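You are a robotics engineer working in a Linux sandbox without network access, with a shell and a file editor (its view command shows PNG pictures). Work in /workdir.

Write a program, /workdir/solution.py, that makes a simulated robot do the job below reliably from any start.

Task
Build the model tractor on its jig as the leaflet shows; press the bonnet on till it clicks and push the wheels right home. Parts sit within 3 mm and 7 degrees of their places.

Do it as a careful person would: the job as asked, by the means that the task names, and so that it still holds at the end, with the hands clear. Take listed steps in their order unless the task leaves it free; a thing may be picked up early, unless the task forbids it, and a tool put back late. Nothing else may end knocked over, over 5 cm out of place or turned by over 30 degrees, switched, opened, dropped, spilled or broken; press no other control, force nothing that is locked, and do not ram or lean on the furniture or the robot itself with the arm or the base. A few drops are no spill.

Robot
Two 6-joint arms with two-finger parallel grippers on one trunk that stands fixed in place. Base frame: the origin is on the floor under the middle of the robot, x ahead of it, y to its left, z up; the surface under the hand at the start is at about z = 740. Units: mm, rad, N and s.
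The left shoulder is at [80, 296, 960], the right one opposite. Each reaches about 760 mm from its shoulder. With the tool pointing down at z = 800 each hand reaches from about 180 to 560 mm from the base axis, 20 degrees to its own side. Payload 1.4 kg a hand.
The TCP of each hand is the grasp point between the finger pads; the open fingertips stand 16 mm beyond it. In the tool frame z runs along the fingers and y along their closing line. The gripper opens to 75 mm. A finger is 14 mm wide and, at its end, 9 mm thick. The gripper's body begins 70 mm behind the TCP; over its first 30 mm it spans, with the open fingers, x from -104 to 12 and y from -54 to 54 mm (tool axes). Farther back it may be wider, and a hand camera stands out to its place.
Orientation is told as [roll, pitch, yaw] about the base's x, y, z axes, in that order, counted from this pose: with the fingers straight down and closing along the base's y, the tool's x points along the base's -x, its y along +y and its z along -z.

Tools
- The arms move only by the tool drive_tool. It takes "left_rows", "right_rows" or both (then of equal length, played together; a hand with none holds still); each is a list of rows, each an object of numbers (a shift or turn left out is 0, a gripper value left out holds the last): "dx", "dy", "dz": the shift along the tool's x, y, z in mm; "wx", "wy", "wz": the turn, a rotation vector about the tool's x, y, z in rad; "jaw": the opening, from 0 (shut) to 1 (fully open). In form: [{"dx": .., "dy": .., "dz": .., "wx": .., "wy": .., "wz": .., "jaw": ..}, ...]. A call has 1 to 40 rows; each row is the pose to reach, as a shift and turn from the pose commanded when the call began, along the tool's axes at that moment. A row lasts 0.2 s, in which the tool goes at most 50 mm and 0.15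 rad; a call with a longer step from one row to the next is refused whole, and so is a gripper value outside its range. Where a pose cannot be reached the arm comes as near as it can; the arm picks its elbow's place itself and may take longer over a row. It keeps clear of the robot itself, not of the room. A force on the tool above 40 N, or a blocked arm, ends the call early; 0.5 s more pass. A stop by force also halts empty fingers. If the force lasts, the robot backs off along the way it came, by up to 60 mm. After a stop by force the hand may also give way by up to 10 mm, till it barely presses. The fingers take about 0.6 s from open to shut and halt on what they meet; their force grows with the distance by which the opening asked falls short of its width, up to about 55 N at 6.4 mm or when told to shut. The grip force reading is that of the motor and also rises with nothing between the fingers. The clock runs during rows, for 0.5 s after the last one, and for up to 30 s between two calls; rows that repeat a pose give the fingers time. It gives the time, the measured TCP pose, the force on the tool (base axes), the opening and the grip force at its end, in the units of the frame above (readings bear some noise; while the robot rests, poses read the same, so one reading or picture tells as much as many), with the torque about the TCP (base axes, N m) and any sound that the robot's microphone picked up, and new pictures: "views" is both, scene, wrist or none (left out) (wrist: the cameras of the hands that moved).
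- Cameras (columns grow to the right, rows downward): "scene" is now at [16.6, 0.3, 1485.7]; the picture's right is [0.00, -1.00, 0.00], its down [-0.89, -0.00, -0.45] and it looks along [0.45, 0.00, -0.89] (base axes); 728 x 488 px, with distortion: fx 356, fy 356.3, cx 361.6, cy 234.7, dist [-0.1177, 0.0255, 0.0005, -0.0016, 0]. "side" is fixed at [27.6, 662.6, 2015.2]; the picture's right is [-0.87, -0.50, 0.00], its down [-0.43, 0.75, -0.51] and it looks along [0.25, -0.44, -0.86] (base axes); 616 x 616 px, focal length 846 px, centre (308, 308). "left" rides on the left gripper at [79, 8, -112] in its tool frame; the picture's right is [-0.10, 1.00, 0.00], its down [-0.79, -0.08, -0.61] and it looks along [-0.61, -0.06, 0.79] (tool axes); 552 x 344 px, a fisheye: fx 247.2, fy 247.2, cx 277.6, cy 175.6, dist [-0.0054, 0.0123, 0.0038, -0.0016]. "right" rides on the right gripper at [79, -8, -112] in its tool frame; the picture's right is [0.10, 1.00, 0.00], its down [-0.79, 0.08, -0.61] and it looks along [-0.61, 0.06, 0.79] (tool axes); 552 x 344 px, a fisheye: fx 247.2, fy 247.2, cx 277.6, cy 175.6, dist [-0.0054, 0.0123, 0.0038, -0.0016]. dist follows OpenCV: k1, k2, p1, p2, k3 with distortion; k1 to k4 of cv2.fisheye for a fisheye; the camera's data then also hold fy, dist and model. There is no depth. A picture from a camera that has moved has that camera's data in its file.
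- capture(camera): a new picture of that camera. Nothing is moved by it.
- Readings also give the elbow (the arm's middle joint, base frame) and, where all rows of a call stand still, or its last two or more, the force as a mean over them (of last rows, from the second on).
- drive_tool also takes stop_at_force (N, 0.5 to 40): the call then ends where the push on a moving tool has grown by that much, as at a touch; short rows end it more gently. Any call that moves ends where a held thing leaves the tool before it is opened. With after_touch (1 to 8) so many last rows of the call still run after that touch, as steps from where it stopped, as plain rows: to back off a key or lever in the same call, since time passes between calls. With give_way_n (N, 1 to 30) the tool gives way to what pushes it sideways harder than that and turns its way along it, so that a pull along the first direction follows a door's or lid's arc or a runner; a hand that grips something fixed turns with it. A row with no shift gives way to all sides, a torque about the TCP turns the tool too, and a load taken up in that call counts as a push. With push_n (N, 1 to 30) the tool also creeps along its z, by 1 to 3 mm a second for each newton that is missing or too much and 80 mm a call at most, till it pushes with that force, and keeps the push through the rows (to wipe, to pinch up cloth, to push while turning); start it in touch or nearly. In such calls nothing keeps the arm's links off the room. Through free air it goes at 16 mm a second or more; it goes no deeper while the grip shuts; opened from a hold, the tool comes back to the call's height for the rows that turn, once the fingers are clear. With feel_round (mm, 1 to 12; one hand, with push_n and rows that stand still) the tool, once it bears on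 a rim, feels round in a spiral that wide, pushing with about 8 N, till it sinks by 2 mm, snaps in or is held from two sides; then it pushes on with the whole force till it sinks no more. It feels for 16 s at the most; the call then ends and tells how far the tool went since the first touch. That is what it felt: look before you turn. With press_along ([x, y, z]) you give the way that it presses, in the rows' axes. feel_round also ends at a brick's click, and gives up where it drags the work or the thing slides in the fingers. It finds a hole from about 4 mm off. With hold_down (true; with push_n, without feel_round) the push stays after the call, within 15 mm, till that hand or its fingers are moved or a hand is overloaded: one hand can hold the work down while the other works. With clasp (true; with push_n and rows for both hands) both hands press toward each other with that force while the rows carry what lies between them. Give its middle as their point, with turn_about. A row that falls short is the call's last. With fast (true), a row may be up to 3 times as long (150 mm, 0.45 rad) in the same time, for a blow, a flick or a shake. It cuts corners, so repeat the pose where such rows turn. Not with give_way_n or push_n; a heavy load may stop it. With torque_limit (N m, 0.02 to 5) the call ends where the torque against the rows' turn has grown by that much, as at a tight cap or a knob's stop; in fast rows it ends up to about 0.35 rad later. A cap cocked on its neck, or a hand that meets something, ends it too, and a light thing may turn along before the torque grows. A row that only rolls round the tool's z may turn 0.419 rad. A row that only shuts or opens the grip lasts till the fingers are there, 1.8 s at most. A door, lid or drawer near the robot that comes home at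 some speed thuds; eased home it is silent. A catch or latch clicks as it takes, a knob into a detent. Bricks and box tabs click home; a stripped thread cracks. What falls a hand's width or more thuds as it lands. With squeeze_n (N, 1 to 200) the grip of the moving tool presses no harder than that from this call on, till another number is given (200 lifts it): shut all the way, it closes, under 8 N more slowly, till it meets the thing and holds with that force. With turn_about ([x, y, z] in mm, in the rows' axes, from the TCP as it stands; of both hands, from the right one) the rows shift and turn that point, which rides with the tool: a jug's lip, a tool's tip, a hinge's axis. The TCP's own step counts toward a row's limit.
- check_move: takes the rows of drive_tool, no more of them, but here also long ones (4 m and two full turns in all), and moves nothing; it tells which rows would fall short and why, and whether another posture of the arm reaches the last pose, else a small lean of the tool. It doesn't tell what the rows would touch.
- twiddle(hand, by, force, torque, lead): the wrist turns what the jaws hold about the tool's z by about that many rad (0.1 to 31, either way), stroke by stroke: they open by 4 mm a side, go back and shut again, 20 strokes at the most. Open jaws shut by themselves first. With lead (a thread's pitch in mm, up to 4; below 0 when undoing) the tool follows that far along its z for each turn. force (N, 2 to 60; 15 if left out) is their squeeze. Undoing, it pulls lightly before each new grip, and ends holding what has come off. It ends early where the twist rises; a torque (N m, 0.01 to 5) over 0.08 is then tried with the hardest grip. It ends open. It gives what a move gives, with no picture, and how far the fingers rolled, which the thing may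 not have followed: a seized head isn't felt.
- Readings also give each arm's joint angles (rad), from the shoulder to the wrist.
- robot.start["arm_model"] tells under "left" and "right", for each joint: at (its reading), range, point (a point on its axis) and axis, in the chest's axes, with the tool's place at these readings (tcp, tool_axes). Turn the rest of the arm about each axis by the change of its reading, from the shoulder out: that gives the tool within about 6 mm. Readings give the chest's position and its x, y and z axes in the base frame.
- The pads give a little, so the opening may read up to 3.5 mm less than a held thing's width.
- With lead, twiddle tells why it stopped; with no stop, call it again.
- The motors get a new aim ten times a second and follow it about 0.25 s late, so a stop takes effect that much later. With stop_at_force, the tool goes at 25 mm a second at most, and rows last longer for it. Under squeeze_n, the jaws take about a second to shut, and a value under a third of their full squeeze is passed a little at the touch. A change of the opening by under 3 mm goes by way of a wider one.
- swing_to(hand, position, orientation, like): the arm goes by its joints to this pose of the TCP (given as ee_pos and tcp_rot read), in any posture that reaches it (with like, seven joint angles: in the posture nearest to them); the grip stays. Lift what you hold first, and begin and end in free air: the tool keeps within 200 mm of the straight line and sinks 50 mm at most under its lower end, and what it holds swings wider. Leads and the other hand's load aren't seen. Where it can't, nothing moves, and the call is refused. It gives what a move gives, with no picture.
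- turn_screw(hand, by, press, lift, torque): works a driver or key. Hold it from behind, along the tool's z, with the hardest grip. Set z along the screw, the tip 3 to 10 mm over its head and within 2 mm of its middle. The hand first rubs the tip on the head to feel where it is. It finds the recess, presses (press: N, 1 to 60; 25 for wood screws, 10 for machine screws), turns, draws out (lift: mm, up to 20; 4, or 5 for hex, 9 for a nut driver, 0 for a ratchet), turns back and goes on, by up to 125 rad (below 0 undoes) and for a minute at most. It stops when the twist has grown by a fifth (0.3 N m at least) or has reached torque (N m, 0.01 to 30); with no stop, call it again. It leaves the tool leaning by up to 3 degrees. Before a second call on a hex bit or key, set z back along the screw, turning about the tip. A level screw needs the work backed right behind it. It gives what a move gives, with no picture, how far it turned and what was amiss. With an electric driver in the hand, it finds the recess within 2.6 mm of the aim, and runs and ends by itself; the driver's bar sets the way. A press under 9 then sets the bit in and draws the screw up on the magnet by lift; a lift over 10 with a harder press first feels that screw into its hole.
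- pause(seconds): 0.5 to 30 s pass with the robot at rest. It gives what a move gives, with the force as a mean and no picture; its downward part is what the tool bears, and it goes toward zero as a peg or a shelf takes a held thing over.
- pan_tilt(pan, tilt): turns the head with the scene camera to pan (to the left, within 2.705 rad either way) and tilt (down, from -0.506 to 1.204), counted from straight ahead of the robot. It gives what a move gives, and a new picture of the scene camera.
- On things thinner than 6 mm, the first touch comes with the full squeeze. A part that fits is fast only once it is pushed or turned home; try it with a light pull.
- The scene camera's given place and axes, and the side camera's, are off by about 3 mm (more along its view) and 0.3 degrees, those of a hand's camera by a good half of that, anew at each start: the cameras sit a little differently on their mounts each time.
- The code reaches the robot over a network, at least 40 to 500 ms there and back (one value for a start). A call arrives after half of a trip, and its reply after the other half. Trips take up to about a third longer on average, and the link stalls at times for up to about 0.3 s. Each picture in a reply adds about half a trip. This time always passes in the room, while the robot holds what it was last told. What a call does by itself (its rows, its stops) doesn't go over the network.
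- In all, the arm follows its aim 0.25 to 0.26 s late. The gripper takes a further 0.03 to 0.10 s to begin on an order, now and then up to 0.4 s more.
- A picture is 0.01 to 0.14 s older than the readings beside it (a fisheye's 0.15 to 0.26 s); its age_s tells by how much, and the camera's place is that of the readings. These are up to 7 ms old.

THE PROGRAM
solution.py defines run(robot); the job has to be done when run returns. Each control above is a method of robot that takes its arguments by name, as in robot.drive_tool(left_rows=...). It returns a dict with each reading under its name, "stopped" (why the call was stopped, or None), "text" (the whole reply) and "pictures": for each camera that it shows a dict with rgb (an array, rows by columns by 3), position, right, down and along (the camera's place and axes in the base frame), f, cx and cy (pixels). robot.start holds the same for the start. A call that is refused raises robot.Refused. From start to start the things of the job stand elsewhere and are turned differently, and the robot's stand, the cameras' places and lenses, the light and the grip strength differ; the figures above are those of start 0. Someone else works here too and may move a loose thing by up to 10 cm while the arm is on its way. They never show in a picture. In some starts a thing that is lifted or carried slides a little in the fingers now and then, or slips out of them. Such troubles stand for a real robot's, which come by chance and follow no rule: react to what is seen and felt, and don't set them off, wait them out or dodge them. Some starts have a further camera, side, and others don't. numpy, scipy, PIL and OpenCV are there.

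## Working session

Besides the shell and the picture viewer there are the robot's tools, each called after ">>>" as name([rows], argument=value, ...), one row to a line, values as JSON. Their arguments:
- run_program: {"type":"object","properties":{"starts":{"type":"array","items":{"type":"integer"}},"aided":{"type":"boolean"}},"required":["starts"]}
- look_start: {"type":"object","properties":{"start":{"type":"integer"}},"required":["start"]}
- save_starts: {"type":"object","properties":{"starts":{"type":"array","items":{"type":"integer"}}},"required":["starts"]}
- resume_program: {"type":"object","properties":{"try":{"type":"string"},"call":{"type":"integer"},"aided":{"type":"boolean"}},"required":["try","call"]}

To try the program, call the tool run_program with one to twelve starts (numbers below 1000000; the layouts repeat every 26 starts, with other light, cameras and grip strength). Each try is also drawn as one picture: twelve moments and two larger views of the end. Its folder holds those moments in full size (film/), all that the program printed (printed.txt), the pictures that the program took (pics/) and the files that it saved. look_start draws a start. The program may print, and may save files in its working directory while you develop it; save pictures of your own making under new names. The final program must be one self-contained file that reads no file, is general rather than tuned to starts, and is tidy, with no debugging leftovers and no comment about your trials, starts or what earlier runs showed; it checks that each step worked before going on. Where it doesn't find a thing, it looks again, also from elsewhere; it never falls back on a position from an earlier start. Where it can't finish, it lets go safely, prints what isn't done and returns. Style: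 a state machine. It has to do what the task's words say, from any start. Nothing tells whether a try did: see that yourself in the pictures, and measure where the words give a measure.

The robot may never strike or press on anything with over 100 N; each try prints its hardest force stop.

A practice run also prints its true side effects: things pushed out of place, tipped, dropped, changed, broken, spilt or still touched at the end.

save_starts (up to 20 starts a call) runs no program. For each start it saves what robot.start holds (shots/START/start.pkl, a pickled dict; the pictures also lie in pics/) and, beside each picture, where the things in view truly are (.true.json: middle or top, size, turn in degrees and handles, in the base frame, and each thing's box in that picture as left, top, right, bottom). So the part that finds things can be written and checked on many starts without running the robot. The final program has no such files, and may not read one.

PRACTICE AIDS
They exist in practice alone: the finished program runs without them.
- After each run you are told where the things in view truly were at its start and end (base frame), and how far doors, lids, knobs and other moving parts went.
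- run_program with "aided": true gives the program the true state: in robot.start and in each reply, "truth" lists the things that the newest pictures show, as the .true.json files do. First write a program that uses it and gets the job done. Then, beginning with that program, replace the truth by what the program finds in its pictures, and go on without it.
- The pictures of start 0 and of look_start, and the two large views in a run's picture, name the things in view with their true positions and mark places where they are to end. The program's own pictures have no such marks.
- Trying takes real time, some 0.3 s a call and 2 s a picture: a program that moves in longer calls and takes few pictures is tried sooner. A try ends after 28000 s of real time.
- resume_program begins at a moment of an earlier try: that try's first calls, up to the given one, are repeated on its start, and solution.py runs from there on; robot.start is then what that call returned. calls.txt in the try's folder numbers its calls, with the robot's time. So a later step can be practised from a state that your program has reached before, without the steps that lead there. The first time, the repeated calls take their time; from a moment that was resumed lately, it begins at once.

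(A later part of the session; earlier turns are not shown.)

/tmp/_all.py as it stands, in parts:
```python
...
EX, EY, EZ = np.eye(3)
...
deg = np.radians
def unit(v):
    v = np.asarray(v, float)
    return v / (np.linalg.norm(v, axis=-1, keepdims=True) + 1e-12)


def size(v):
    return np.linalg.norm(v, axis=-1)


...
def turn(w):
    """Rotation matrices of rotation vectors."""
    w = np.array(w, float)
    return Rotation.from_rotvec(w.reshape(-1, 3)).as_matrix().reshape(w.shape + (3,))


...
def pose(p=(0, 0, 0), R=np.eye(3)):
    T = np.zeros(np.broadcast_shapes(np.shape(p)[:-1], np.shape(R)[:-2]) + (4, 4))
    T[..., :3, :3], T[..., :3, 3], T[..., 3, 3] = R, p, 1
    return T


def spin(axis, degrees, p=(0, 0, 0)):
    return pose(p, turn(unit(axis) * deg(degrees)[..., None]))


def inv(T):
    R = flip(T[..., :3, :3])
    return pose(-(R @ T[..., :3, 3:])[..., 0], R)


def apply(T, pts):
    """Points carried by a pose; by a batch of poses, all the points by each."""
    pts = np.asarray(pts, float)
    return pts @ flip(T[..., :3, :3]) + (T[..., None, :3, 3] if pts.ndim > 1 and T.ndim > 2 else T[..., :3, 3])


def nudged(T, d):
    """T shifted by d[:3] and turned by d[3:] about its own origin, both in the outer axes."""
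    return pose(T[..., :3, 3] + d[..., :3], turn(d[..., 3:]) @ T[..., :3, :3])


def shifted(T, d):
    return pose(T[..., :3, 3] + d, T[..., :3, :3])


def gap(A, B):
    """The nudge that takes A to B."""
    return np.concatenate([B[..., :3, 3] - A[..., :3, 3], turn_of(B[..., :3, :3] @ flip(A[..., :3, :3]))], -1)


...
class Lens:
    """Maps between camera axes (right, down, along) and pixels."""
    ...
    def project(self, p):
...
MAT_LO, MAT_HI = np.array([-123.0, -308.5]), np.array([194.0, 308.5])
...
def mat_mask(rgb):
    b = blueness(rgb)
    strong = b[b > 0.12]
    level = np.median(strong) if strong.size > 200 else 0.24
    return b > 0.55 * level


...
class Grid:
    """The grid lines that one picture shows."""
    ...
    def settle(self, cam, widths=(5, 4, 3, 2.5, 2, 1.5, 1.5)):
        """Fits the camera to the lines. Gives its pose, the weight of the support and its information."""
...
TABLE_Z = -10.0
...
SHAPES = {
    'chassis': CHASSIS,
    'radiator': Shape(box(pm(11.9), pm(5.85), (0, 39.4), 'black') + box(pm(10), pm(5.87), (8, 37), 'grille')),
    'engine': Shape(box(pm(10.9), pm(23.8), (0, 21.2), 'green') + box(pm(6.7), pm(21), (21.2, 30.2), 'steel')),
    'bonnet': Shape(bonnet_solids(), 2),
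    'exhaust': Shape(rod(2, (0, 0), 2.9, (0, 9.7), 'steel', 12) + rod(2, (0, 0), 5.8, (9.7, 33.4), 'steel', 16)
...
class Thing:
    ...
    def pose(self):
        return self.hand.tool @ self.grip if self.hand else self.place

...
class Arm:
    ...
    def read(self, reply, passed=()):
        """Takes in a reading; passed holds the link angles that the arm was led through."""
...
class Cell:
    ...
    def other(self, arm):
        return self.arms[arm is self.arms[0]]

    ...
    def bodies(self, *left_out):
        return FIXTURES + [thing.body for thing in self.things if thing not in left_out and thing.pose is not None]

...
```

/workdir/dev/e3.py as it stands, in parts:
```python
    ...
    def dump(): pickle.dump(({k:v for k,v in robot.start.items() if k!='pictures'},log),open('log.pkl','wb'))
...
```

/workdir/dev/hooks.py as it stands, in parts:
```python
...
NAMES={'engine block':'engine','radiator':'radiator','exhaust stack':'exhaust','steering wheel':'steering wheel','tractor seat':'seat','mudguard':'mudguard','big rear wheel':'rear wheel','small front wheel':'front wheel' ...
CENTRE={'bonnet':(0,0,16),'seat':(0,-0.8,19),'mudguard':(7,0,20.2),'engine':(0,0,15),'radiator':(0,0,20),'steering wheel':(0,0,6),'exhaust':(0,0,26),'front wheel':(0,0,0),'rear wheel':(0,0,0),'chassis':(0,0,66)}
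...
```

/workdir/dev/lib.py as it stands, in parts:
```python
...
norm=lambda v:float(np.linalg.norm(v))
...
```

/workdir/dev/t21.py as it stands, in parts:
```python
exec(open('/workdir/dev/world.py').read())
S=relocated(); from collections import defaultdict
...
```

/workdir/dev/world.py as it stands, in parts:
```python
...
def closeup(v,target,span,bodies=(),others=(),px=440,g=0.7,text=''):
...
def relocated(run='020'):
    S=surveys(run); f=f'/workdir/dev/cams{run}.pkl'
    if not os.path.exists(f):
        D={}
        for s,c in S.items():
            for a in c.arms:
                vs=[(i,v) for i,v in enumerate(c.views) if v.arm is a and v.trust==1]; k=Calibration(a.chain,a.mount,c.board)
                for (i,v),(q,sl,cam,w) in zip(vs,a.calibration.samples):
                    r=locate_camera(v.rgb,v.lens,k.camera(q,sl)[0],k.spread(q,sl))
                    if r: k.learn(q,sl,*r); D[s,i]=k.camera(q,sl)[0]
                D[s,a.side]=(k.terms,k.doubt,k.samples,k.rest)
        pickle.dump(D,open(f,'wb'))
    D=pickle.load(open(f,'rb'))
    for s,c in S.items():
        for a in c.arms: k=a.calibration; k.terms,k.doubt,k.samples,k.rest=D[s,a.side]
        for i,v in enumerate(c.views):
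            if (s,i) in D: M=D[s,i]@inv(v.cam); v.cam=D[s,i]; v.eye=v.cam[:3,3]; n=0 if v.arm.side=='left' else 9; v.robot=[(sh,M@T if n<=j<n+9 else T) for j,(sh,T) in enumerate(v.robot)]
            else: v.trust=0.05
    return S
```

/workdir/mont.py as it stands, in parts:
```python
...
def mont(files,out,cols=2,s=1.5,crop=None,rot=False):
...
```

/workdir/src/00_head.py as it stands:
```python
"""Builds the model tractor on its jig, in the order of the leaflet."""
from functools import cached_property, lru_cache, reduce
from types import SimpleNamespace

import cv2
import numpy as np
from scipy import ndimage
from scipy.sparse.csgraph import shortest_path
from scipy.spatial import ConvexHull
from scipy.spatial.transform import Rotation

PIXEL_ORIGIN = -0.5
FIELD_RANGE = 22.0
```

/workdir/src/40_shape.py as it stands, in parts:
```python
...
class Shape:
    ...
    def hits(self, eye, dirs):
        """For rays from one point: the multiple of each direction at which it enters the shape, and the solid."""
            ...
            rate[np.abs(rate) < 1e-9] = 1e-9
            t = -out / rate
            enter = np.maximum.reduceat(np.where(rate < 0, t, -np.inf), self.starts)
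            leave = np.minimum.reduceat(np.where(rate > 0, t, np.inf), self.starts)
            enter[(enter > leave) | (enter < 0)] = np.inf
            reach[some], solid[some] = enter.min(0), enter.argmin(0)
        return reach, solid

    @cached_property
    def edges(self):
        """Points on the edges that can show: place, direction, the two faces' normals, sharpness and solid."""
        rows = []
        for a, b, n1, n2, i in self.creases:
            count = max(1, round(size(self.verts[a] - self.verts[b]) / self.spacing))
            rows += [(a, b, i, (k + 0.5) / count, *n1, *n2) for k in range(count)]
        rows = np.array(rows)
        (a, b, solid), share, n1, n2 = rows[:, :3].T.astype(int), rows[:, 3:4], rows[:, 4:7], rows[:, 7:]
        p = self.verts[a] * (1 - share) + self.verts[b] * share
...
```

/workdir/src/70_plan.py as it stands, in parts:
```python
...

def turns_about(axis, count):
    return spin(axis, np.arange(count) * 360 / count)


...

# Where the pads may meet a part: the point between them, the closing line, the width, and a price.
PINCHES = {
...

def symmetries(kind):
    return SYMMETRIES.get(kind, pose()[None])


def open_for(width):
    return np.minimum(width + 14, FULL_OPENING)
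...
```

View /workdir/v/a.png

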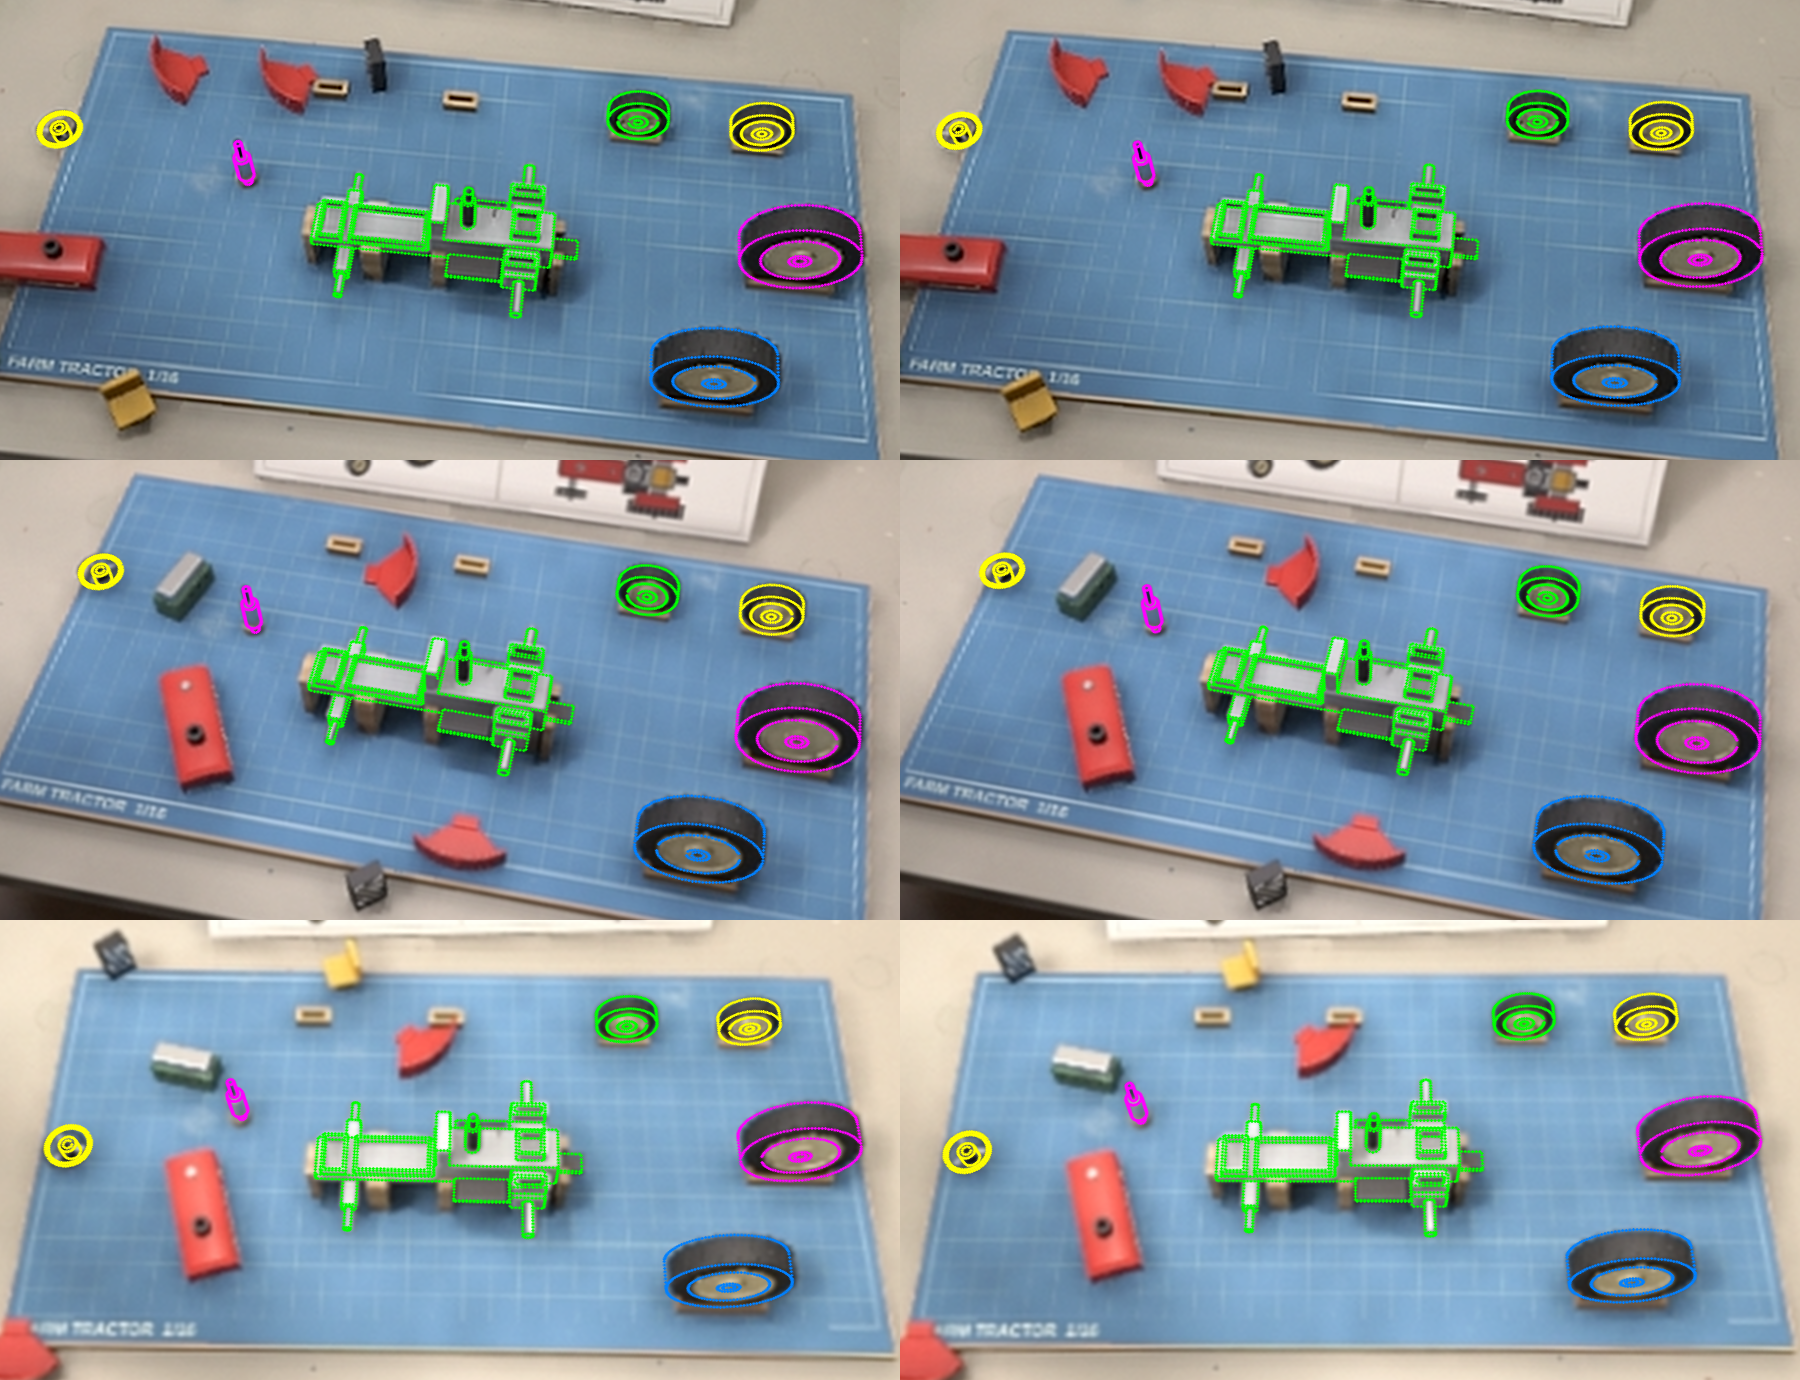

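```bash
cd /workdir && cp src/50_sight.py dev/old_sight.py && cat > src/50_sight.py <<'EOF'
# ----------------------------------------------------------------------------------------------
# Pictures, and fitting a shape's edges to them. A body is a pair of a shape and its pose.
# ----------------------------------------------------------------------------------------------
MAT_COLOUR = np.array([85.0, 122.0, 158.0])

# With the white balance set by the mat: the ends and the width of each paint's streak of chroma, and its brightness.
PAINTS = {
    'mat': (-0.18 - 0.10j, -0.30 - 0.165j, 0.015, 40, 180), 'table': (0.035 + 0.028j, 0.08 + 0.065j, 0.012, 105, 255),
    'red': (0.26 + 0.01j, 1.05 + 0.03j, 0.05, 20, 230), 'yellow': (0.33 + 0.29j, 0.58 + 0.44j, 0.05, 45, 230),
    'green': (-0.04 + 0.085j, -0.19 + 0.01j, 0.03, 16, 130), 'black': (-0.11 - 0.07j, 0.04 + 0.03j, 0.02, 0, 100),
    'grey': (-0.07 - 0.04j, 0.02 + 0.02j, 0.015, 45, 255), 'steel': (-0.17 - 0.1j, 0.08 + 0.05j, 0.02, 55, 400),
    'grille': (-0.16 - 0.1j, 0.07 + 0.05j, 0.02, 0, 150), 'wood': (0.1 + 0.07j, 0.3 + 0.2j, 0.03, 18, 200),
    'cream': (-0.02 + 0.03j, 0.16 + 0.16j, 0.03, 55, 240), 'floor': (0j, 0.22 + 0.09j, 0.03, 0, 130),
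}
PAINTS['hole'] = PAINTS['robot'] = PAINTS['black']


def likeness(colours, paint):
    """How well colours suit a paint, from 0 to 1."""
    start, end, width, dark, light = PAINTS[paint]
    level = colours.mean(-1) + 10
    along = (colours @ np.exp(2j * np.pi / 3 * np.arange(3)) / (1.5 * level) - start) * np.conj(unit_complex(end - start))
    off = np.maximum(np.abs(along - np.clip(along.real, 0, abs(end - start))) - width, 0) / (0.012 + 0.9 / level)
    beyond = np.log(level / np.clip(level, dark + 10, light + 10)) / 0.12
    return np.exp(-0.5 * np.minimum(off ** 2 + beyond ** 2, 50))


def unit_complex(z):
    return z / abs(z)


def reach_along(bodies, eye, dirs):
    """How far each ray from the eye gets before it meets one of the bodies."""
    reach = np.full(len(dirs), np.inf)
    for shape, T in bodies:
        reach = np.minimum(reach, shape.hits(apply(inv(T), eye), dirs @ T[:3, :3])[0])
    return reach


def in_frame(lens, pts, border):
    """Pixels of points given in camera axes, and whether the picture holds them."""
    uv = lens.project(pts)
    inside = (uv > border).all(-1) & (uv < (lens.width - border, lens.height - border)).all(-1) & (pts[..., 2] > 0)
    return uv, inside & (size(uv - lens.c) < (268 - border if lens.fisheye else 380))


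def white_balance(rgb, otherwise):
    mat = rgb[::2, ::2][mat_mask(rgb)[::2, ::2]]
    return MAT_COLOUR / np.median(mat, 0) if len(mat) > 1000 else otherwise


class View:
    """A picture, the pose of its camera, and the bodies of the robot as they were then."""

    def __init__(self, picture, cam, robot, balance, trust=1.0):
        self.rgb, self.lens, self.cam, self.robot = picture['rgb'], Lens(picture), cam, robot
        self.balance, self.trust, self.eye = balance, trust, cam[:3, 3]

    def pixels(self, pts, border=4):
        return in_frame(self.lens, apply(inv(self.cam), pts), border)

    def sees(self, pts, others):
        d = pts - self.eye
        return self.pixels(pts)[1] & (reach_along([*self.robot, *others], self.eye, unit(d)) > size(d) - 1)

    def colours(self, uv):
        """Balanced colours at a grid of pixels."""
        found = cv2.remap(self.rgb, uv.astype(np.float32), None, cv2.INTER_CUBIC, borderMode=cv2.BORDER_REPLICATE)
        return found * self.balance

    def steps(self, uv, normals, span, sides):
        """Places (px along each normal) and odds of the likeliest steps in colour between the paints of two sides."""
        ts = np.arange(-span - 1.5, span + 1.51, 0.5)
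        at, along = uv[:, None] + normals[:, None] * ts[:, None], (normals[:, ::-1] * [0.8, -0.8])[:, None]
        profile = sum(self.colours(at + k * along) for k in (-1, 0, 1)) / 3
        tone = 14 * np.sqrt(profile + 25)
        slope = size(tone[:, 2:] - tone[:, :-2])
        before, here, after = slope[:, 1:-3], slope[:, 2:-2], slope[:, 3:-1]
        places = ts[3:-3] + 0.25 * (before - after) / np.minimum(before - 2 * here + after, -1e-6)
        odds = np.clip((here - 3.5) / 24, 0, 1) * (here > before) * (here >= after)
        for paints, facing, colours in zip(sides, sides[::-1], (profile[:, :-6], profile[:, 6:])):
            for paint in set(paints) | set(facing) - {''}:
                if paint:
                    mine, beside = paints == paint, (paints == '') & (facing == paint)
                    odds[mine] *= 0.15 + 0.85 * likeness(colours[mine], paint)
                    odds[beside] *= 1 - 0.75 * likeness(colours[beside], paint)
        best = np.argsort(-odds, 1)[:, :4]
        return np.take_along_axis(places, best, 1), np.take_along_axis(odds, best, 1)

    def trace(self, shape, T, others, doubt):
        """For the edges that show: slopes (px) for a nudge of the pose, steps found within doubt (mm), and weights."""
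        edges, eye = shape.edges, apply(inv(T), self.eye)
        d = edges.p - eye
        a, b = (edges.n1 * unit(d)).sum(1), (edges.n2 * unit(d)).sum(1)
        some = np.nonzero((a * b < 0) | (edges.sharp & (np.maximum(a, b) < -0.12)))[0]
        some = some[self.sees(apply(T, edges.p[some]), others)]
        some = some[shape.hits(eye, unit(d[some]))[0] > size(d[some]) - 0.8]
        if len(some) < 4:
            return np.zeros((0, 6)), np.zeros((0, 4)), np.zeros((0, 4)), np.zeros(0)
        pts = apply(T, edges.p[some])
        uv = self.pixels(pts)[0]
        slopes = np.stack([self.pixels(pts + 0.01 * e)[0] - uv for e in np.eye(3)], -1) * 100
        along = np.einsum('nij,nj->ni', slopes, edges.t[some] @ T[:3, :3].T)
        normals = unit(along)[:, ::-1] * [1, -1]
        J = np.einsum('ni,nij->nj', normals, slopes)
        aside = (1.5 * J / (J * J).sum(1, keepdims=True)) @ T[:3, :3]
        sides = [shape.paints_met(eye, d[some] + k * aside) for k in (-1, 1)]
        span = np.clip(np.ceil(doubt * np.median(size(J))), 3, 16)
        weights = np.minimum(size(along) * shape.spacing / 2, 1) * np.where(sides[0] == sides[1], 0.5, 1)
        weights *= np.where((np.array(shape.paints)[edges.solid[some]] == 'steel') & edges.sharp[some], 0.3, 1)
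        return np.hstack([J, np.cross(pts - T[:3, 3], J)]), *self.steps(uv, normals, span, sides), weights


def leeway(shift, degrees):
    """The information that stands for so much doubt about a pose."""
    return np.diag(np.r_[np.broadcast_to(shift, 3), deg(np.broadcast_to(degrees, 3))] ** -2.0)


SCATTER = np.random.default_rng(0).normal(size=(24, 6)) * (np.arange(24) > 0)[:, None]


def fit_edges(shape, guess, views, others, prior):
    """The pose near a guess that suits the views, with its covariance and the share of its edges found."""
    spread = np.linalg.cholesky(np.linalg.inv(prior))
    T, nudges = guess, SCATTER @ spread.T
    wide = 2.5 * (size(spread[:3]).max() + shape.radius * size(spread[3:]).max() / 2)
    for doubt, widths in ((wide, (2.5, 2.0, 1.5, 1.2, 1.0, 1.0)), (0, (1.2, 1.0, 0.8, 0.8))):
        traces = [view.trace(shape, T, others, doubt) for view in views]
        J, places, odds, lengths = map(np.concatenate, zip(*traces))
        weights = np.concatenate([trace[3] * view.trust / (1 + trace[3].sum() / 60) for view, trace in zip(views, traces)])
        squares = (J[:, :, None] * J[:, None]).reshape(-1, 36)
        for width in widths:
            misses = places - (nudges @ J.T)[..., None]
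            near = odds * np.exp(-0.5 * np.minimum((misses / width) ** 2, 50))
            total, off = near.sum(-1), gap(T, guess) - nudges
            share = weights / (total + 0.15) / width ** 2
            H = prior + ((share * total) @ squares).reshape(-1, 6, 6)
            pull = (share * (near * misses).sum(-1)) @ J + off @ prior
            nudges = nudges + 1.3 * np.linalg.solve(H, pull[..., None])[..., 0]
        best = np.argmax(np.log(total + 0.15) @ weights - ((off @ prior) * off).sum(1) / 2)
        T, nudges = nudged(T, nudges[best]), np.zeros((1, 6))
    return SimpleNamespace(pose=T, doubt=np.linalg.inv(H[0]), length=lengths.sum(),
                           share=(total[0] / (total[0] + 0.15)) @ lengths / (lengths.sum() + 1e-9))
EOF
cat > src/52_search.py <<'EOF'
# ----------------------------------------------------------------------------------------------
# Recognising a loose part: how it may rest, and which of these poses explains the colours best
# ----------------------------------------------------------------------------------------------
def turns_about(axis, count):
    return spin(axis, np.arange(count) * 360 / count)


WHEEL_TURNS = np.concatenate([turns_about(EX, 24), turns_about(EX, 24) @ spin(EZ, 180)])
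SYMMETRIES = {'engine': turns_about(EZ, 2), 'radiator': turns_about(EZ, 2), 'exhaust': turns_about(EZ, 24),
              'steering wheel': turns_about(EZ, 24), 'front wheel': WHEEL_TURNS, 'rear wheel': WHEEL_TURNS}


def symmetries(kind):
    return SYMMETRIES.get(kind, pose()[None])


def beyond_mat(pts):
    return np.maximum(MAT_LO - pts[..., :2], pts[..., :2] - MAT_HI).max(-1)


def set_down(shape, T):
    """The pose raised or lowered till the shape touches the mat or the table."""
    pts = apply(T, shape.skin)
    return shifted(T, EZ * (np.where(beyond_mat(pts) > 0, TABLE_Z, 0) - pts[..., 2]).max(-1)[..., None])


@lru_cache
def rests(kind):
    """The turns in which a part can lie on level ground, each with the angle that it takes to tip it over."""
    shape, found = SHAPES[kind], []
    hulls = [ConvexHull(v) for v, _ in shape.solids]
    centre = np.average([hull.points.mean(0) for hull in hulls], 0, [hull.volume for hull in hulls])
    for plane in np.unique(ConvexHull(shape.corners).equations.round(3), axis=0):
        down, height = unit(plane[:3]), -plane[:3] @ centre - plane[3]
        R = Rotation.align_vectors([-EZ], [down])[0].as_matrix()
        pts = (shape.corners - centre) @ R.T
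        feet = pts[pts[:, 2] < 0.25 - height, :2]
        found.append((np.degrees(np.arctan2(-ConvexHull(feet, qhull_options='QJ').equations[:, 2].max(), height)), R))
    kept = []
    for steadiness, R in sorted(found, key=lambda rest: -rest[0]):
        if steadiness > 3 and all((symmetries(kind)[:, :3, :3] @ other[2] @ R[2]).max() < 0.93 for _, other in kept):
            kept.append((steadiness, R))
    return kept


@lru_cache
def resting_turns(kind):
    """Poses about the part's middle: each way to rest, turned round the vertical in steps."""
    kept = np.zeros((0, 4, 4))
    for T in np.concatenate([turns_about(EZ, 24) @ pose(R=R) for _, R in rests(kind)]):
        if np.einsum('nij,sij->ns', kept, T @ symmetries(kind)).max(initial=0) < 2 + 2 * np.cos(deg(11)):
            kept = np.concatenate([kept, [T]])
    return kept @ pose(-SHAPES[kind].middle)


class Patch:
    """What a view shows on a level grid: the evidence, from -1 to 1, for something of a given paint."""

    def __init__(self, view, middle, half, step, others, table_front):
        self.eye, self.step, count = view.eye, step, np.round(np.broadcast_to(half, 2) / step).astype(int)
        self.pts = middle + step * np.moveaxis(np.mgrid[-count[0]:count[0] + 1, -count[1]:count[1] + 1, :1][..., 0], 0, -1)
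        uv, self.open = view.pixels(self.pts)
        self.like = lru_cache(None)(partial(likeness, cv2.GaussianBlur(view.colours(uv), (0, 0), 0.6)))
        d = self.pts - view.eye
        below = self.pts + d * (self.pts[..., 2:] - TABLE_Z / 2) / np.maximum(-d[..., 2:], 1e-3)
        beyond = beyond_mat(below)
        away = (below[..., 0] < table_front + 8) | ((below[..., 0] > 235) & (np.abs(below[..., 1]) < 260))
        areas = [('mat', beyond < 10), ('table', beyond > -10), ('wood', np.abs(beyond) < 12), ('floor', away), ('grey', away)]
        for shape, T in [*view.robot, *others]:
            reach = reach_along([(shape, T)], view.eye, d.reshape(-1, 3)).reshape(beyond.shape)
            if np.isfinite(reach).any():
                reach = ndimage.minimum_filter(reach, 1 + 2 * int(1 + 2 / step))
                self.open &= reach > 1
                areas += [(paint, np.isfinite(reach)) for paint in set(shape.paints)]
        self.usual = reduce(np.maximum, (self.like(paint) * area for paint, area in areas))

    @lru_cache(8)
    def evidence(self, paints):
        return np.dstack([(self.like(paint) - self.usual) * self.open for paint in paints]).astype(np.float32)

    def scores(self, shape, T, span):
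        """The area (mm2) that a body explains, for each shift by up to span cells; and the area that it shows."""
        d = apply(T, shape.corners) - self.eye
        cells = (self.eye + d * (self.pts[0, 0, 2] - self.eye[2]) / np.minimum(d[:, 2:], -1) - self.pts[0, 0])[:, :2] / self.step
        lo = np.clip(cells.min(0).astype(int), span, np.array(self.open.shape) - span - 1)
        hi = np.clip(cells.max(0).astype(int) + 2, lo + 1, np.array(self.open.shape) - span)
        d = self.pts[lo[0]:hi[0], lo[1]:hi[1]] - self.eye
        met = shape.paints_met(apply(inv(T), self.eye), d.reshape(-1, 3) @ T[:3, :3]).reshape(d.shape[:2])
        paints = tuple(sorted(set(shape.paints)))
        window = self.evidence(paints)[lo[0] - span:hi[0] + span, lo[1] - span:hi[1] + span]
        scores = cv2.matchTemplate(window, (met[..., None] == paints).astype(np.float32), cv2.TM_CCORR)
        shown = (met != '') & (met != 'steel') & self.open[lo[0]:hi[0], lo[1]:hi[1]]
        return scores * self.step ** 2, shown.sum() * self.step ** 2


def match(shape, T, patches, doubt):
    """The level shift of a pose, by up to doubt (mm), that explains most; with that area and its share of the body's."""
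    step = patches[0].step
    span = int(doubt / step)
    scores, shown = map(sum, zip(*(patch.scores(shape, T, span) for patch in patches)))
    best = np.unravel_index(scores.argmax(), scores.shape)
    return SimpleNamespace(pose=shifted(T, np.r_[np.array(best) - span, 0] * step), area=scores[best],
                           quality=scores[best] / (shown + 30), shown=shown)


def recognise(kind, spot, views, others, table_front, doubt):
    """The best pose for a part near a spot."""
    shape = SHAPES[kind]
    step = max(shape.radius / 26, min(size(spot - view.eye) / view.lens.f[0] for view in views))
    patches = [Patch(view, spot, 1.7 * shape.radius + doubt, step, others, table_front) for view in views]

    def tried(T, doubt, lean=0.0):
        found = match(shape, set_down(shape, T), patches, doubt)
        found.worth, found.lean = found.area * (1 - 0.1 * size(lean)), lean
        return found

    def best_of(some, count):
        return sorted(some, key=lambda found: -found.worth)[:count]

    def climbed(found):
        for _ in range(4):
            about = pose(apply(found.pose, shape.middle))
            found, before = best_of([found] + [
                tried(about @ pose(R=turn(w)) @ inv(about) @ found.pose, 3 * step, found.lean + w * (1, 1, 0))
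                for w in np.vstack([np.eye(3), -np.eye(3)]) * deg([10, 10, 6])], 1)[0], found
            if found is before:
                break
        return found

    fits = []
    for found in best_of(map(climbed, best_of([tried(T, doubt) for T in pose(spot) @ resting_turns(kind)], 6)), 3):
        centred = fit_edges(shape, found.pose, views, others, leeway(1.5 * step, 4))
        fits.append(match(shape, centred.pose, patches, 0))
        fits[-1].share, fits[-1].worth = centred.share, fits[-1].area * (0.5 + centred.share)
    return best_of(fits, 1)[0]
EOF
python3 - <<'EOF'
s=open('/workdir/src/40_shape.py').read()
s=s.replace('''    @cached_property
    def edges(self):''','''    def paints_met(self, eye, dirs):
        reach, solid = self.hits(eye, dirs)
        return np.where(np.isfinite(reach), np.array(self.paints)[solid], '')

    @cached_property
    def edges(self):''')
open('/workdir/src/40_shape.py','w').write(s)
s=open('/workdir/src/00_head.py').read().replace('lru_cache, reduce','lru_cache, partial, reduce'); open('/workdir/src/00_head.py','w').write(s)
s=open('/workdir/src/70_plan.py').read()
a=s.index('def turns_about'); b=s.index('# Where the pads may meet'); s=s[:a]+s[b:]
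s=s.replace('''def symmetries(kind):
    return SYMMETRIES.get(kind, pose()[None])


''',''); open('/workdir/src/70_plan.py','w').write(s)
s=open('/workdir/dev/world.py').read()
s=s.replace("        for i,v in enumerate(c.views):\n            if (s,i)","        for v in c.views+[c.head_view]: v.balance=white_balance(v.rgb,np.ones(3))\n        v.cam=Grid(v.rgb,v.lens).settle(shifted(v.cam,-5*EZ),(3,2.5,2,2,1.5,1.5,1.5,1.2,1.2))[0]; v.eye=v.cam[:3,3]\n        for i,v in enumerate(c.views):\n            if (s,i)")
open('/workdir/dev/world.py','w').write(s)
EOF
cat > dev/t.py <<'EOF'
exec(open('/workdir/dev/world.py').read())
for k in SHAPES:
    if k!='chassis': t0=time.time(); print(k,[(round(s),R[2].round(2).tolist()) for s,R in rests(k)],len(resting_turns(k)),'%.1f'%(time.time()-t0))
EOF
python3 dev/t.py
```

```text
radiator [(64, [0.0, 1.0, 0.0]), (26, [1.0, 0.0, 0.0]), (17, [-0.0, 0.0, -1.0]), (16, [0.0, 0.0, 1.0])] 72 0.0
engine [(39, [0.0, 0.0, 1.0]), (35, [-1.0, 0.0, 0.0]), (22, [-0.0, 0.0, -1.0]), (18, [-0.0, -1.0, 0.0])] 72 0.0
bonnet [(47, [0.0, 0.0, 1.0]), (26, [-0.8, 0.0, -0.59]), (26, [0.8, 0.0, -0.59]), (12, [0.0, 0.16, -0.99]), (6, [0.0, 1.0, 0.0])] 120 0.1
exhaust [(11, [-0.71, 0.71, 0.0]), (7, [0.0, 0.0, 1.0]), (5, [-0.0, 0.0, -1.0])] 26 0.0
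seat [(42, [-0.0, -0.66, -0.75]), (31, [0.0, 0.94, 0.35]), (18, [0.92, 0.0, 0.4]), (18, [-0.92, 0.0, 0.4]), (13, [-0.0, -0.95, 0.3]), (10, [0.0, 0.0, 1.0]), (6, [-1.0, 0.0, -0.01]), (6, [1.0, 0.0, -0.01])] 192 0.0
steering wheel [(50, [-0.0, 0.0, -1.0]), (44, [0.0, 0.0, 1.0])] 2 0.1
mudguard [(67, [1.0, 0.0, -0.0]), (17, [-0.88, 0.0, 0.48]), (11, [-1.0, 0.0, 0.0]), (10, [0.0, 0.78, 0.62]), (10, [-0.0, -0.78, 0.62]), (5, [0.0, 0.09, -1.0])] 144 0.0
front wheel [(48, [-1.0, 0.0, 0.0]), (6, [0.0, 1.0, 0.0])] 13 0.1
rear wheel [(34, [-1.0, 0.0, 0.0]), (6, [0.0, 1.0, 0.0])] 13 0.1
```

```bash
cd /workdir && cat >> dev/world.py <<'EOF'
def versus(kind,T,tr,B):
    c=apply(T,CENTRE[kind])-(np.array(tr['centre'])-B[:3,3]); tilt=np.degrees(np.arccos(np.clip(T[2,2],-1,1))); yaw=np.degrees(np.arctan2(-T[1,1],-T[0,1]))
    per={'engine':180,'radiator':180,'steering wheel':1e-3,'exhaust':1e-3}.get(kind,360)
    return c,tilt-tr.get('tilt',0),(yaw-tr['yaw']+per/2)%per-per/2
def loose(c): return [(t,tr) for t,tr in zip(c.things[1:],[t for t in c.truth if t['name'] in NAMES and 'chassis' not in t['name']])]
EOF
cat > dev/t23.py <<'EOF'
exec(open('/workdir/dev/world.py').read())
S=relocated(); ims=[]; rng=np.random.default_rng(0); R={}
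for s in map(int,sys.argv[1:]):
    c=S[s]
    for t,tr in loose(c):
        vs=[v for v in c.views if getattr(v,'of',None) is t]
        if not vs: continue
        spot=np.array(tr['centre'])-c.B[:3,3]+rng.normal(0,2,3); o='%d %-8s tilt %3d'%(s,t.kind[:8],tr.get('tilt',0))
        for views in ([c.head_view],vs):
            t0=time.time(); f=recognise(t.kind,spot,views,c.bodies(t),-170,9); d,dt,dy=versus(t.kind,f.pose,tr,c.B)
            o+=' | %4.1f %4.0f %4.0f q%.2f e%.2f %.1fs'%(norm(d),dt,dy,f.quality,f.share,time.time()-t0)
        print(o); R[s,c.things.index(t)]=f.pose
        ims+=[closeup(v,apply(f.pose,t.shape.middle),max(60,2.4*t.shape.radius),[(t.shape,f.pose)],px=185,g=0.8,text=str(s)) for v in vs]
mont(ims,'v/a_%s.png'%sys.argv[1],10,1); pickle.dump(R,open('dev/rec_%s.pkl'%sys.argv[1],'wb'))
EOF
export OMP_NUM_THREADS=1 OPENBLAS_NUM_THREADS=1; python3 dev/t23.py 52 55 57 58 62 > /tmp/o1 & python3 dev/t23.py 64 68 72 73 76 > /tmp/o2; wait; cat /tmp/o1 /tmp/o2
```

```text
Traceback (most recent call last):
  File "/workdir/dev/t23.py", line 10, in <module>
    t0=time.time(); f=recognise(t.kind,spot,views,c.bodies(t),-170,9); d,dt,dy=versus(t.kind,f.pose,tr,c.B)
                      ~~~~~~~~~^^^^^^^^^^^^^^^^^^^^^^^^^^^^^^^^^^^^^^
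  File "/tmp/_all.py", line 1022, in recognise
    for found in best_of(map(climbed, best_of([tried(T, doubt) for T in pose(spot) @ resting_turns(kind)], 6)), 3):
                                               ~~~~~^^^^^^^^^^
  File "/tmp/_all.py", line 1005, in tried
    found.worth, found.lean = found.area * (1 - 0.1 * size(lean)), lean
                                                      ~~~~^^^^^^
  File "/tmp/_all.py", line 30, in size
    return np.linalg.norm(v, axis=-1)
           ~~~~~~~~~~~~~~^^^^^^^^^^^^
numpy.exceptions.AxisError: axis -1 is out of bounds for array of dimension 0
Traceback (most recent call last):
  File "/workdir/dev/t23.py", line 10, in <module>
    t0=time.time(); f=recognise(t.kind,spot,views,c.bodies(t),-170,9); d,dt,dy=versus(t.kind,f.pose,tr,c.B)
                      ~~~~~~~~~^^^^^^^^^^^^^^^^^^^^^^^^^^^^^^^^^^^^^^
  File "/tmp/_all.py", line 1022, in recognise
    for found in best_of(map(climbed, best_of([tried(T, doubt) for T in pose(spot) @ resting_turns(kind)], 6)), 3):
                                               ~~~~~^^^^^^^^^^
  File "/tmp/_all.py", line 1005, in tried
    found.worth, found.lean = found.area * (1 - 0.1 * size(lean)), lean
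                                                      ~~~~^^^^^^
  File "/tmp/_all.py", line 30, in size
    return np.linalg.norm(v, axis=-1)
           ~~~~~~~~~~~~~~^^^^^^^^^^^^
numpy.exceptions.AxisError: axis -1 is out of bounds for array of dimension 0
```

```bash
cd /workdir && sed -i 's/lean=0.0):/lean=0 * EZ):/' src/52_search.py; export OMP_NUM_THREADS=1 OPENBLAS_NUM_THREADS=1; python3 dev/t23.py 52 55 57 58 62 > /tmp/o1 & python3 dev/t23.py 64 68 72 73 76 > /tmp/o2; wait; cat /tmp/o1 /tmp/o2
```

```text
52 engine   tilt  17 |  1.9    3   -2 q0.98 e0.71 0.5s |  0.9   -1   -1 q1.11 e0.70 1.3s
52 radiator tilt   0 |  1.7  170    1 q0.58 e0.77 0.5s |  0.7  179   -0 q0.75 e0.70 1.3s
52 steering tilt   7 |  0.4    3    0 q0.64 e0.84 0.3s |  0.6   -3    0 q0.68 e0.70 1.0s
52 seat     tilt   0 |  2.1    1    4 q0.64 e0.66 0.5s |  0.5    0   -1 q0.91 e0.75 1.7s
52 mudguard tilt  90 |  0.4    0    1 q0.78 e0.78 0.7s |  0.6    1    0 q0.92 e0.74 2.1s
52 mudguard tilt  90 |  0.9    0    2 q0.76 e0.75 0.6s |  0.9   -1   -0 q0.91 e0.78 2.2s
52 bonnet   tilt   0 |  7.4  171 -176 q0.88 e0.70 1.1s |  0.5    0   -0 q0.92 e0.75 2.0s
55 engine   tilt   0 |  2.7    0    1 q1.32 e0.72 0.4s |  0.4    1    1 q1.87 e0.52 1.2s
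55 radiator tilt   0 |  9.9   30   -8 q0.69 e0.69 0.3s |  0.8    2    1 q0.82 e0.70 1.1s
55 steering tilt   0 |  2.2   10    0 q0.89 e0.73 0.1s |  0.5    2   -0 q0.79 e0.57 0.8s
55 seat     tilt   0 |  1.8   10    1 q0.55 e0.61 0.4s |  1.2    1   -1 q0.87 e0.70 1.5s
55 mudguard tilt 120 |  6.5  -12    7 q0.89 e0.78 0.5s |  1.0   -1    0 q0.98 e0.67 2.1s
55 mudguard tilt 115 | 18.2  -66 -151 q0.94 e0.69 0.5s |  0.4   -0   -1 q0.98 e0.71 2.4s
55 bonnet   tilt   0 |  4.6  171    4 q0.78 e0.64 0.8s |  0.7    1    0 q0.92 e0.73 2.4s
57 engine   tilt   0 |  2.6    0   -1 q1.22 e0.72 0.4s |  1.7    1   -1 q1.14 e0.64 1.3s
57 radiator tilt   0 |  3.2  166   -2 q0.53 e0.77 0.3s |  0.3    1    0 q0.82 e0.70 0.8s
57 steering tilt   0 |  5.5   31    0 q0.29 e0.74 0.2s |  0.5    7    0 q0.51 e0.63 1.2s
57 seat     tilt  69 |  3.4   -8   -7 q0.78 e0.71 0.7s |  2.2   -5   -1 q0.90 e0.66 2.5s
57 mudguard tilt 104 |  3.0   -6    8 q0.88 e0.74 0.6s |  0.3   -1   -0 q0.97 e0.77 2.2s
57 mudguard tilt  90 |  0.1    0   -1 q0.86 e0.76 0.7s |  0.5    1    0 q0.84 e0.66 2.2s
57 bonnet   tilt   0 |  7.6  170    6 q0.76 e0.67 0.9s |  0.2    0   -0 q0.89 e0.72 2.0s
58 engine   tilt   0 |  2.7    0   -2 q1.30 e0.69 0.5s |  0.3    0   -0 q1.85 e0.51 1.0s
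58 radiator tilt   0 |  0.5    0   -0 q0.84 e0.77 0.3s |  0.7    1   -0 q0.83 e0.66 0.8s
58 steering tilt   0 |  1.7   20    0 q0.54 e0.75 0.2s |  0.5    5    0 q0.59 e0.62 1.4s
58 seat     tilt   0 |  2.6   20   -5 q0.79 e0.74 0.6s |  0.7    4    0 q0.85 e0.64 2.2s
58 mudguard tilt  90 |  1.5    0   -0 q0.76 e0.72 0.7s |  1.2    1    0 q0.94 e0.75 2.1s
58 mudguard tilt  90 |  1.4    1    0 q0.71 e0.63 0.6s |  0.3   -0    1 q0.87 e0.71 2.2s
58 bonnet   tilt   0 |  4.4  175 -179 q0.87 e0.71 1.5s |  0.6    0    0 q0.91 e0.76 2.2s
62 engine   tilt  90 |  2.6   10    1 q0.89 e0.80 0.4s |  1.6    3   -0 q0.73 e0.58 1.2s
62 radiator tilt   0 |  0.6    0   -1 q0.72 e0.80 0.3s |  0.4    0    0 q0.44 e0.73 0.9s
62 steering tilt   0 |  2.7   10    0 q0.63 e0.84 0.1s |  0.8    1   -0 q0.87 e0.69 1.0s
62 seat     tilt   0 |  2.0   10  -12 q0.51 e0.55 0.4s |  0.6    2    0 q0.87 e0.73 1.9s
62 mudguard tilt  90 |  2.4    1   -2 q0.57 e0.64 0.5s |  0.2   -1   -0 q0.92 e0.74 2.3s
62 mudguard tilt  90 |  2.5    0    5 q0.74 e0.71 0.5s |  0.4    0   -0 q0.92 e0.74 1.9s
62 bonnet   tilt   0 |  2.7  126    1 q0.84 e0.68 0.9s |  0.7    0    0 q0.90 e0.74 2.5s
64 engine   tilt   0 |  2.4    0    3 q1.43 e0.81 0.4s |  0.7    1    0 q1.85 e0.65 1.3s
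64 radiator tilt  90 |  3.0    4    7 q0.82 e0.65 0.5s |  0.9   -0    1 q0.88 e0.77 1.2s
64 steering tilt   0 |  2.7   10   -0 q0.74 e0.80 0.3s |  0.6    2   -0 q0.87 e0.73 1.0s
64 seat     tilt   0 |  0.9    0   -3 q0.65 e0.73 0.8s |  0.5    1   -0 q0.92 e0.78 2.3s
64 mudguard tilt  90 |  0.3    0    1 q0.90 e0.78 0.7s |  0.3   -1    0 q0.93 e0.81 2.2s
64 mudguard tilt  90 |  1.0    0    2 q0.77 e0.76 0.6s |  0.4    1   -1 q0.70 e0.76 2.1s
64 bonnet   tilt   0 |  3.1  171 -179 q0.85 e0.70 1.4s |  0.9    0    0 q0.91 e0.76 2.6s
68 engine   tilt  90 |  2.2   10   -0 q1.10 e0.75 0.4s |  8.1    4   -0 q0.64 e0.51 1.2s
68 radiator tilt   0 |  0.8  179   -3 q0.58 e0.76 0.3s |  0.1    0   -0 q0.82 e0.72 1.0s
68 steering tilt   0 |  1.3   10   -0 q0.46 e0.79 0.1s |  0.5    6    0 q0.60 e0.69 0.9s
68 seat     tilt   0 |  1.0    0   -1 q0.78 e0.78 0.7s |  5.8   17    3 q0.64 e0.36 1.8s
68 mudguard tilt  90 |  0.8   -0    0 q0.82 e0.77 0.8s |  0.5    1   -0 q0.92 e0.76 2.1s
68 mudguard tilt  90 |  4.6    9    0 q0.87 e0.80 0.7s |  0.0    0   -0 q0.97 e0.72 2.2s
68 bonnet   tilt   0 |  7.3  171    6 q0.80 e0.67 0.9s | 10.8  147 -179 q0.78 e0.33 2.6s
72 engine   tilt  90 |  7.5   80   -1 q0.90 e0.74 0.4s |  1.6    5   -1 q0.53 e0.43 1.2s
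72 radiator tilt   0 |  0.5  180   -4 q0.58 e0.72 0.3s |  0.9  179    0 q0.66 e0.64 1.1s
72 steering tilt   0 |  2.2    0   -0 q0.47 e0.79 0.1s |  0.3    1    0 q0.82 e0.58 0.8s
72 seat     tilt   0 |  1.1    1   -2 q0.64 e0.72 0.5s |  1.2    1   -0 q0.89 e0.71 1.6s
72 mudguard tilt 116 |  1.2  -15   -2 q0.85 e0.77 0.5s |  1.1   -1   -1 q0.99 e0.76 2.3s
72 mudguard tilt  90 |  1.1    0   -1 q0.86 e0.76 0.5s |  0.3   -0   -0 q0.90 e0.79 1.9s
72 bonnet   tilt   0 |  7.3  171    6 q0.86 e0.67 0.9s |  0.1    0    0 q0.92 e0.73 2.1s
73 engine   tilt   0 |  1.6    0   -3 q1.36 e0.72 0.4s |  0.5    1   -1 q1.91 e0.55 1.3s
73 radiator tilt   0 |  2.9  170  -18 q0.65 e0.76 0.3s |  0.6    1   -0 q0.71 e0.72 1.0s
73 steering tilt   0 |  3.0   30   -0 q0.42 e0.74 0.2s |  0.6    5   -0 q0.58 e0.60 1.2s
73 seat     tilt   0 |  2.4   14  -16 q0.22 e0.32 0.5s |  0.7    1    1 q0.92 e0.72 1.5s
73 mudguard tilt 115 |  3.8  -34 -175 q0.92 e0.62 0.6s |  0.7    1    0 q0.99 e0.74 2.1s
73 mudguard tilt  90 |  2.1    1    1 q0.73 e0.66 0.5s |  0.6    2    0 q0.93 e0.70 2.5s
73 bonnet   tilt   0 |  3.5  171  178 q0.84 e0.69 0.9s |  0.3    1   -0 q0.90 e0.66 2.3s
76 engine   tilt   0 |  1.1    0    2 q1.56 e0.73 0.4s |  0.4    1    0 q1.37 e0.73 1.2s
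76 radiator tilt   0 |  1.2    1   -3 q0.58 e0.77 0.3s |  0.7  179   -0 q0.76 e0.79 1.0s
76 steering tilt   0 |  0.9   10   -0 q0.44 e0.80 0.2s |  0.4    6    0 q0.57 e0.71 1.5s
76 seat     tilt  69 | 14.3  -69  180 q0.82 e0.76 0.7s |  0.4   -6    1 q0.91 e0.64 1.8s
76 mudguard tilt  90 |  2.2    1   -0 q0.69 e0.70 0.6s |  0.3    1   -0 q0.93 e0.75 2.4s
76 mudguard tilt  94 |  2.5  -32  172 q0.92 e0.68 0.6s |  0.6    1    0 q0.97 e0.79 2.4s
76 bonnet   tilt   0 |  7.3  171    6 q0.83 e0.73 0.9s |  0.2    0    0 q0.87 e0.67 2.0s
```

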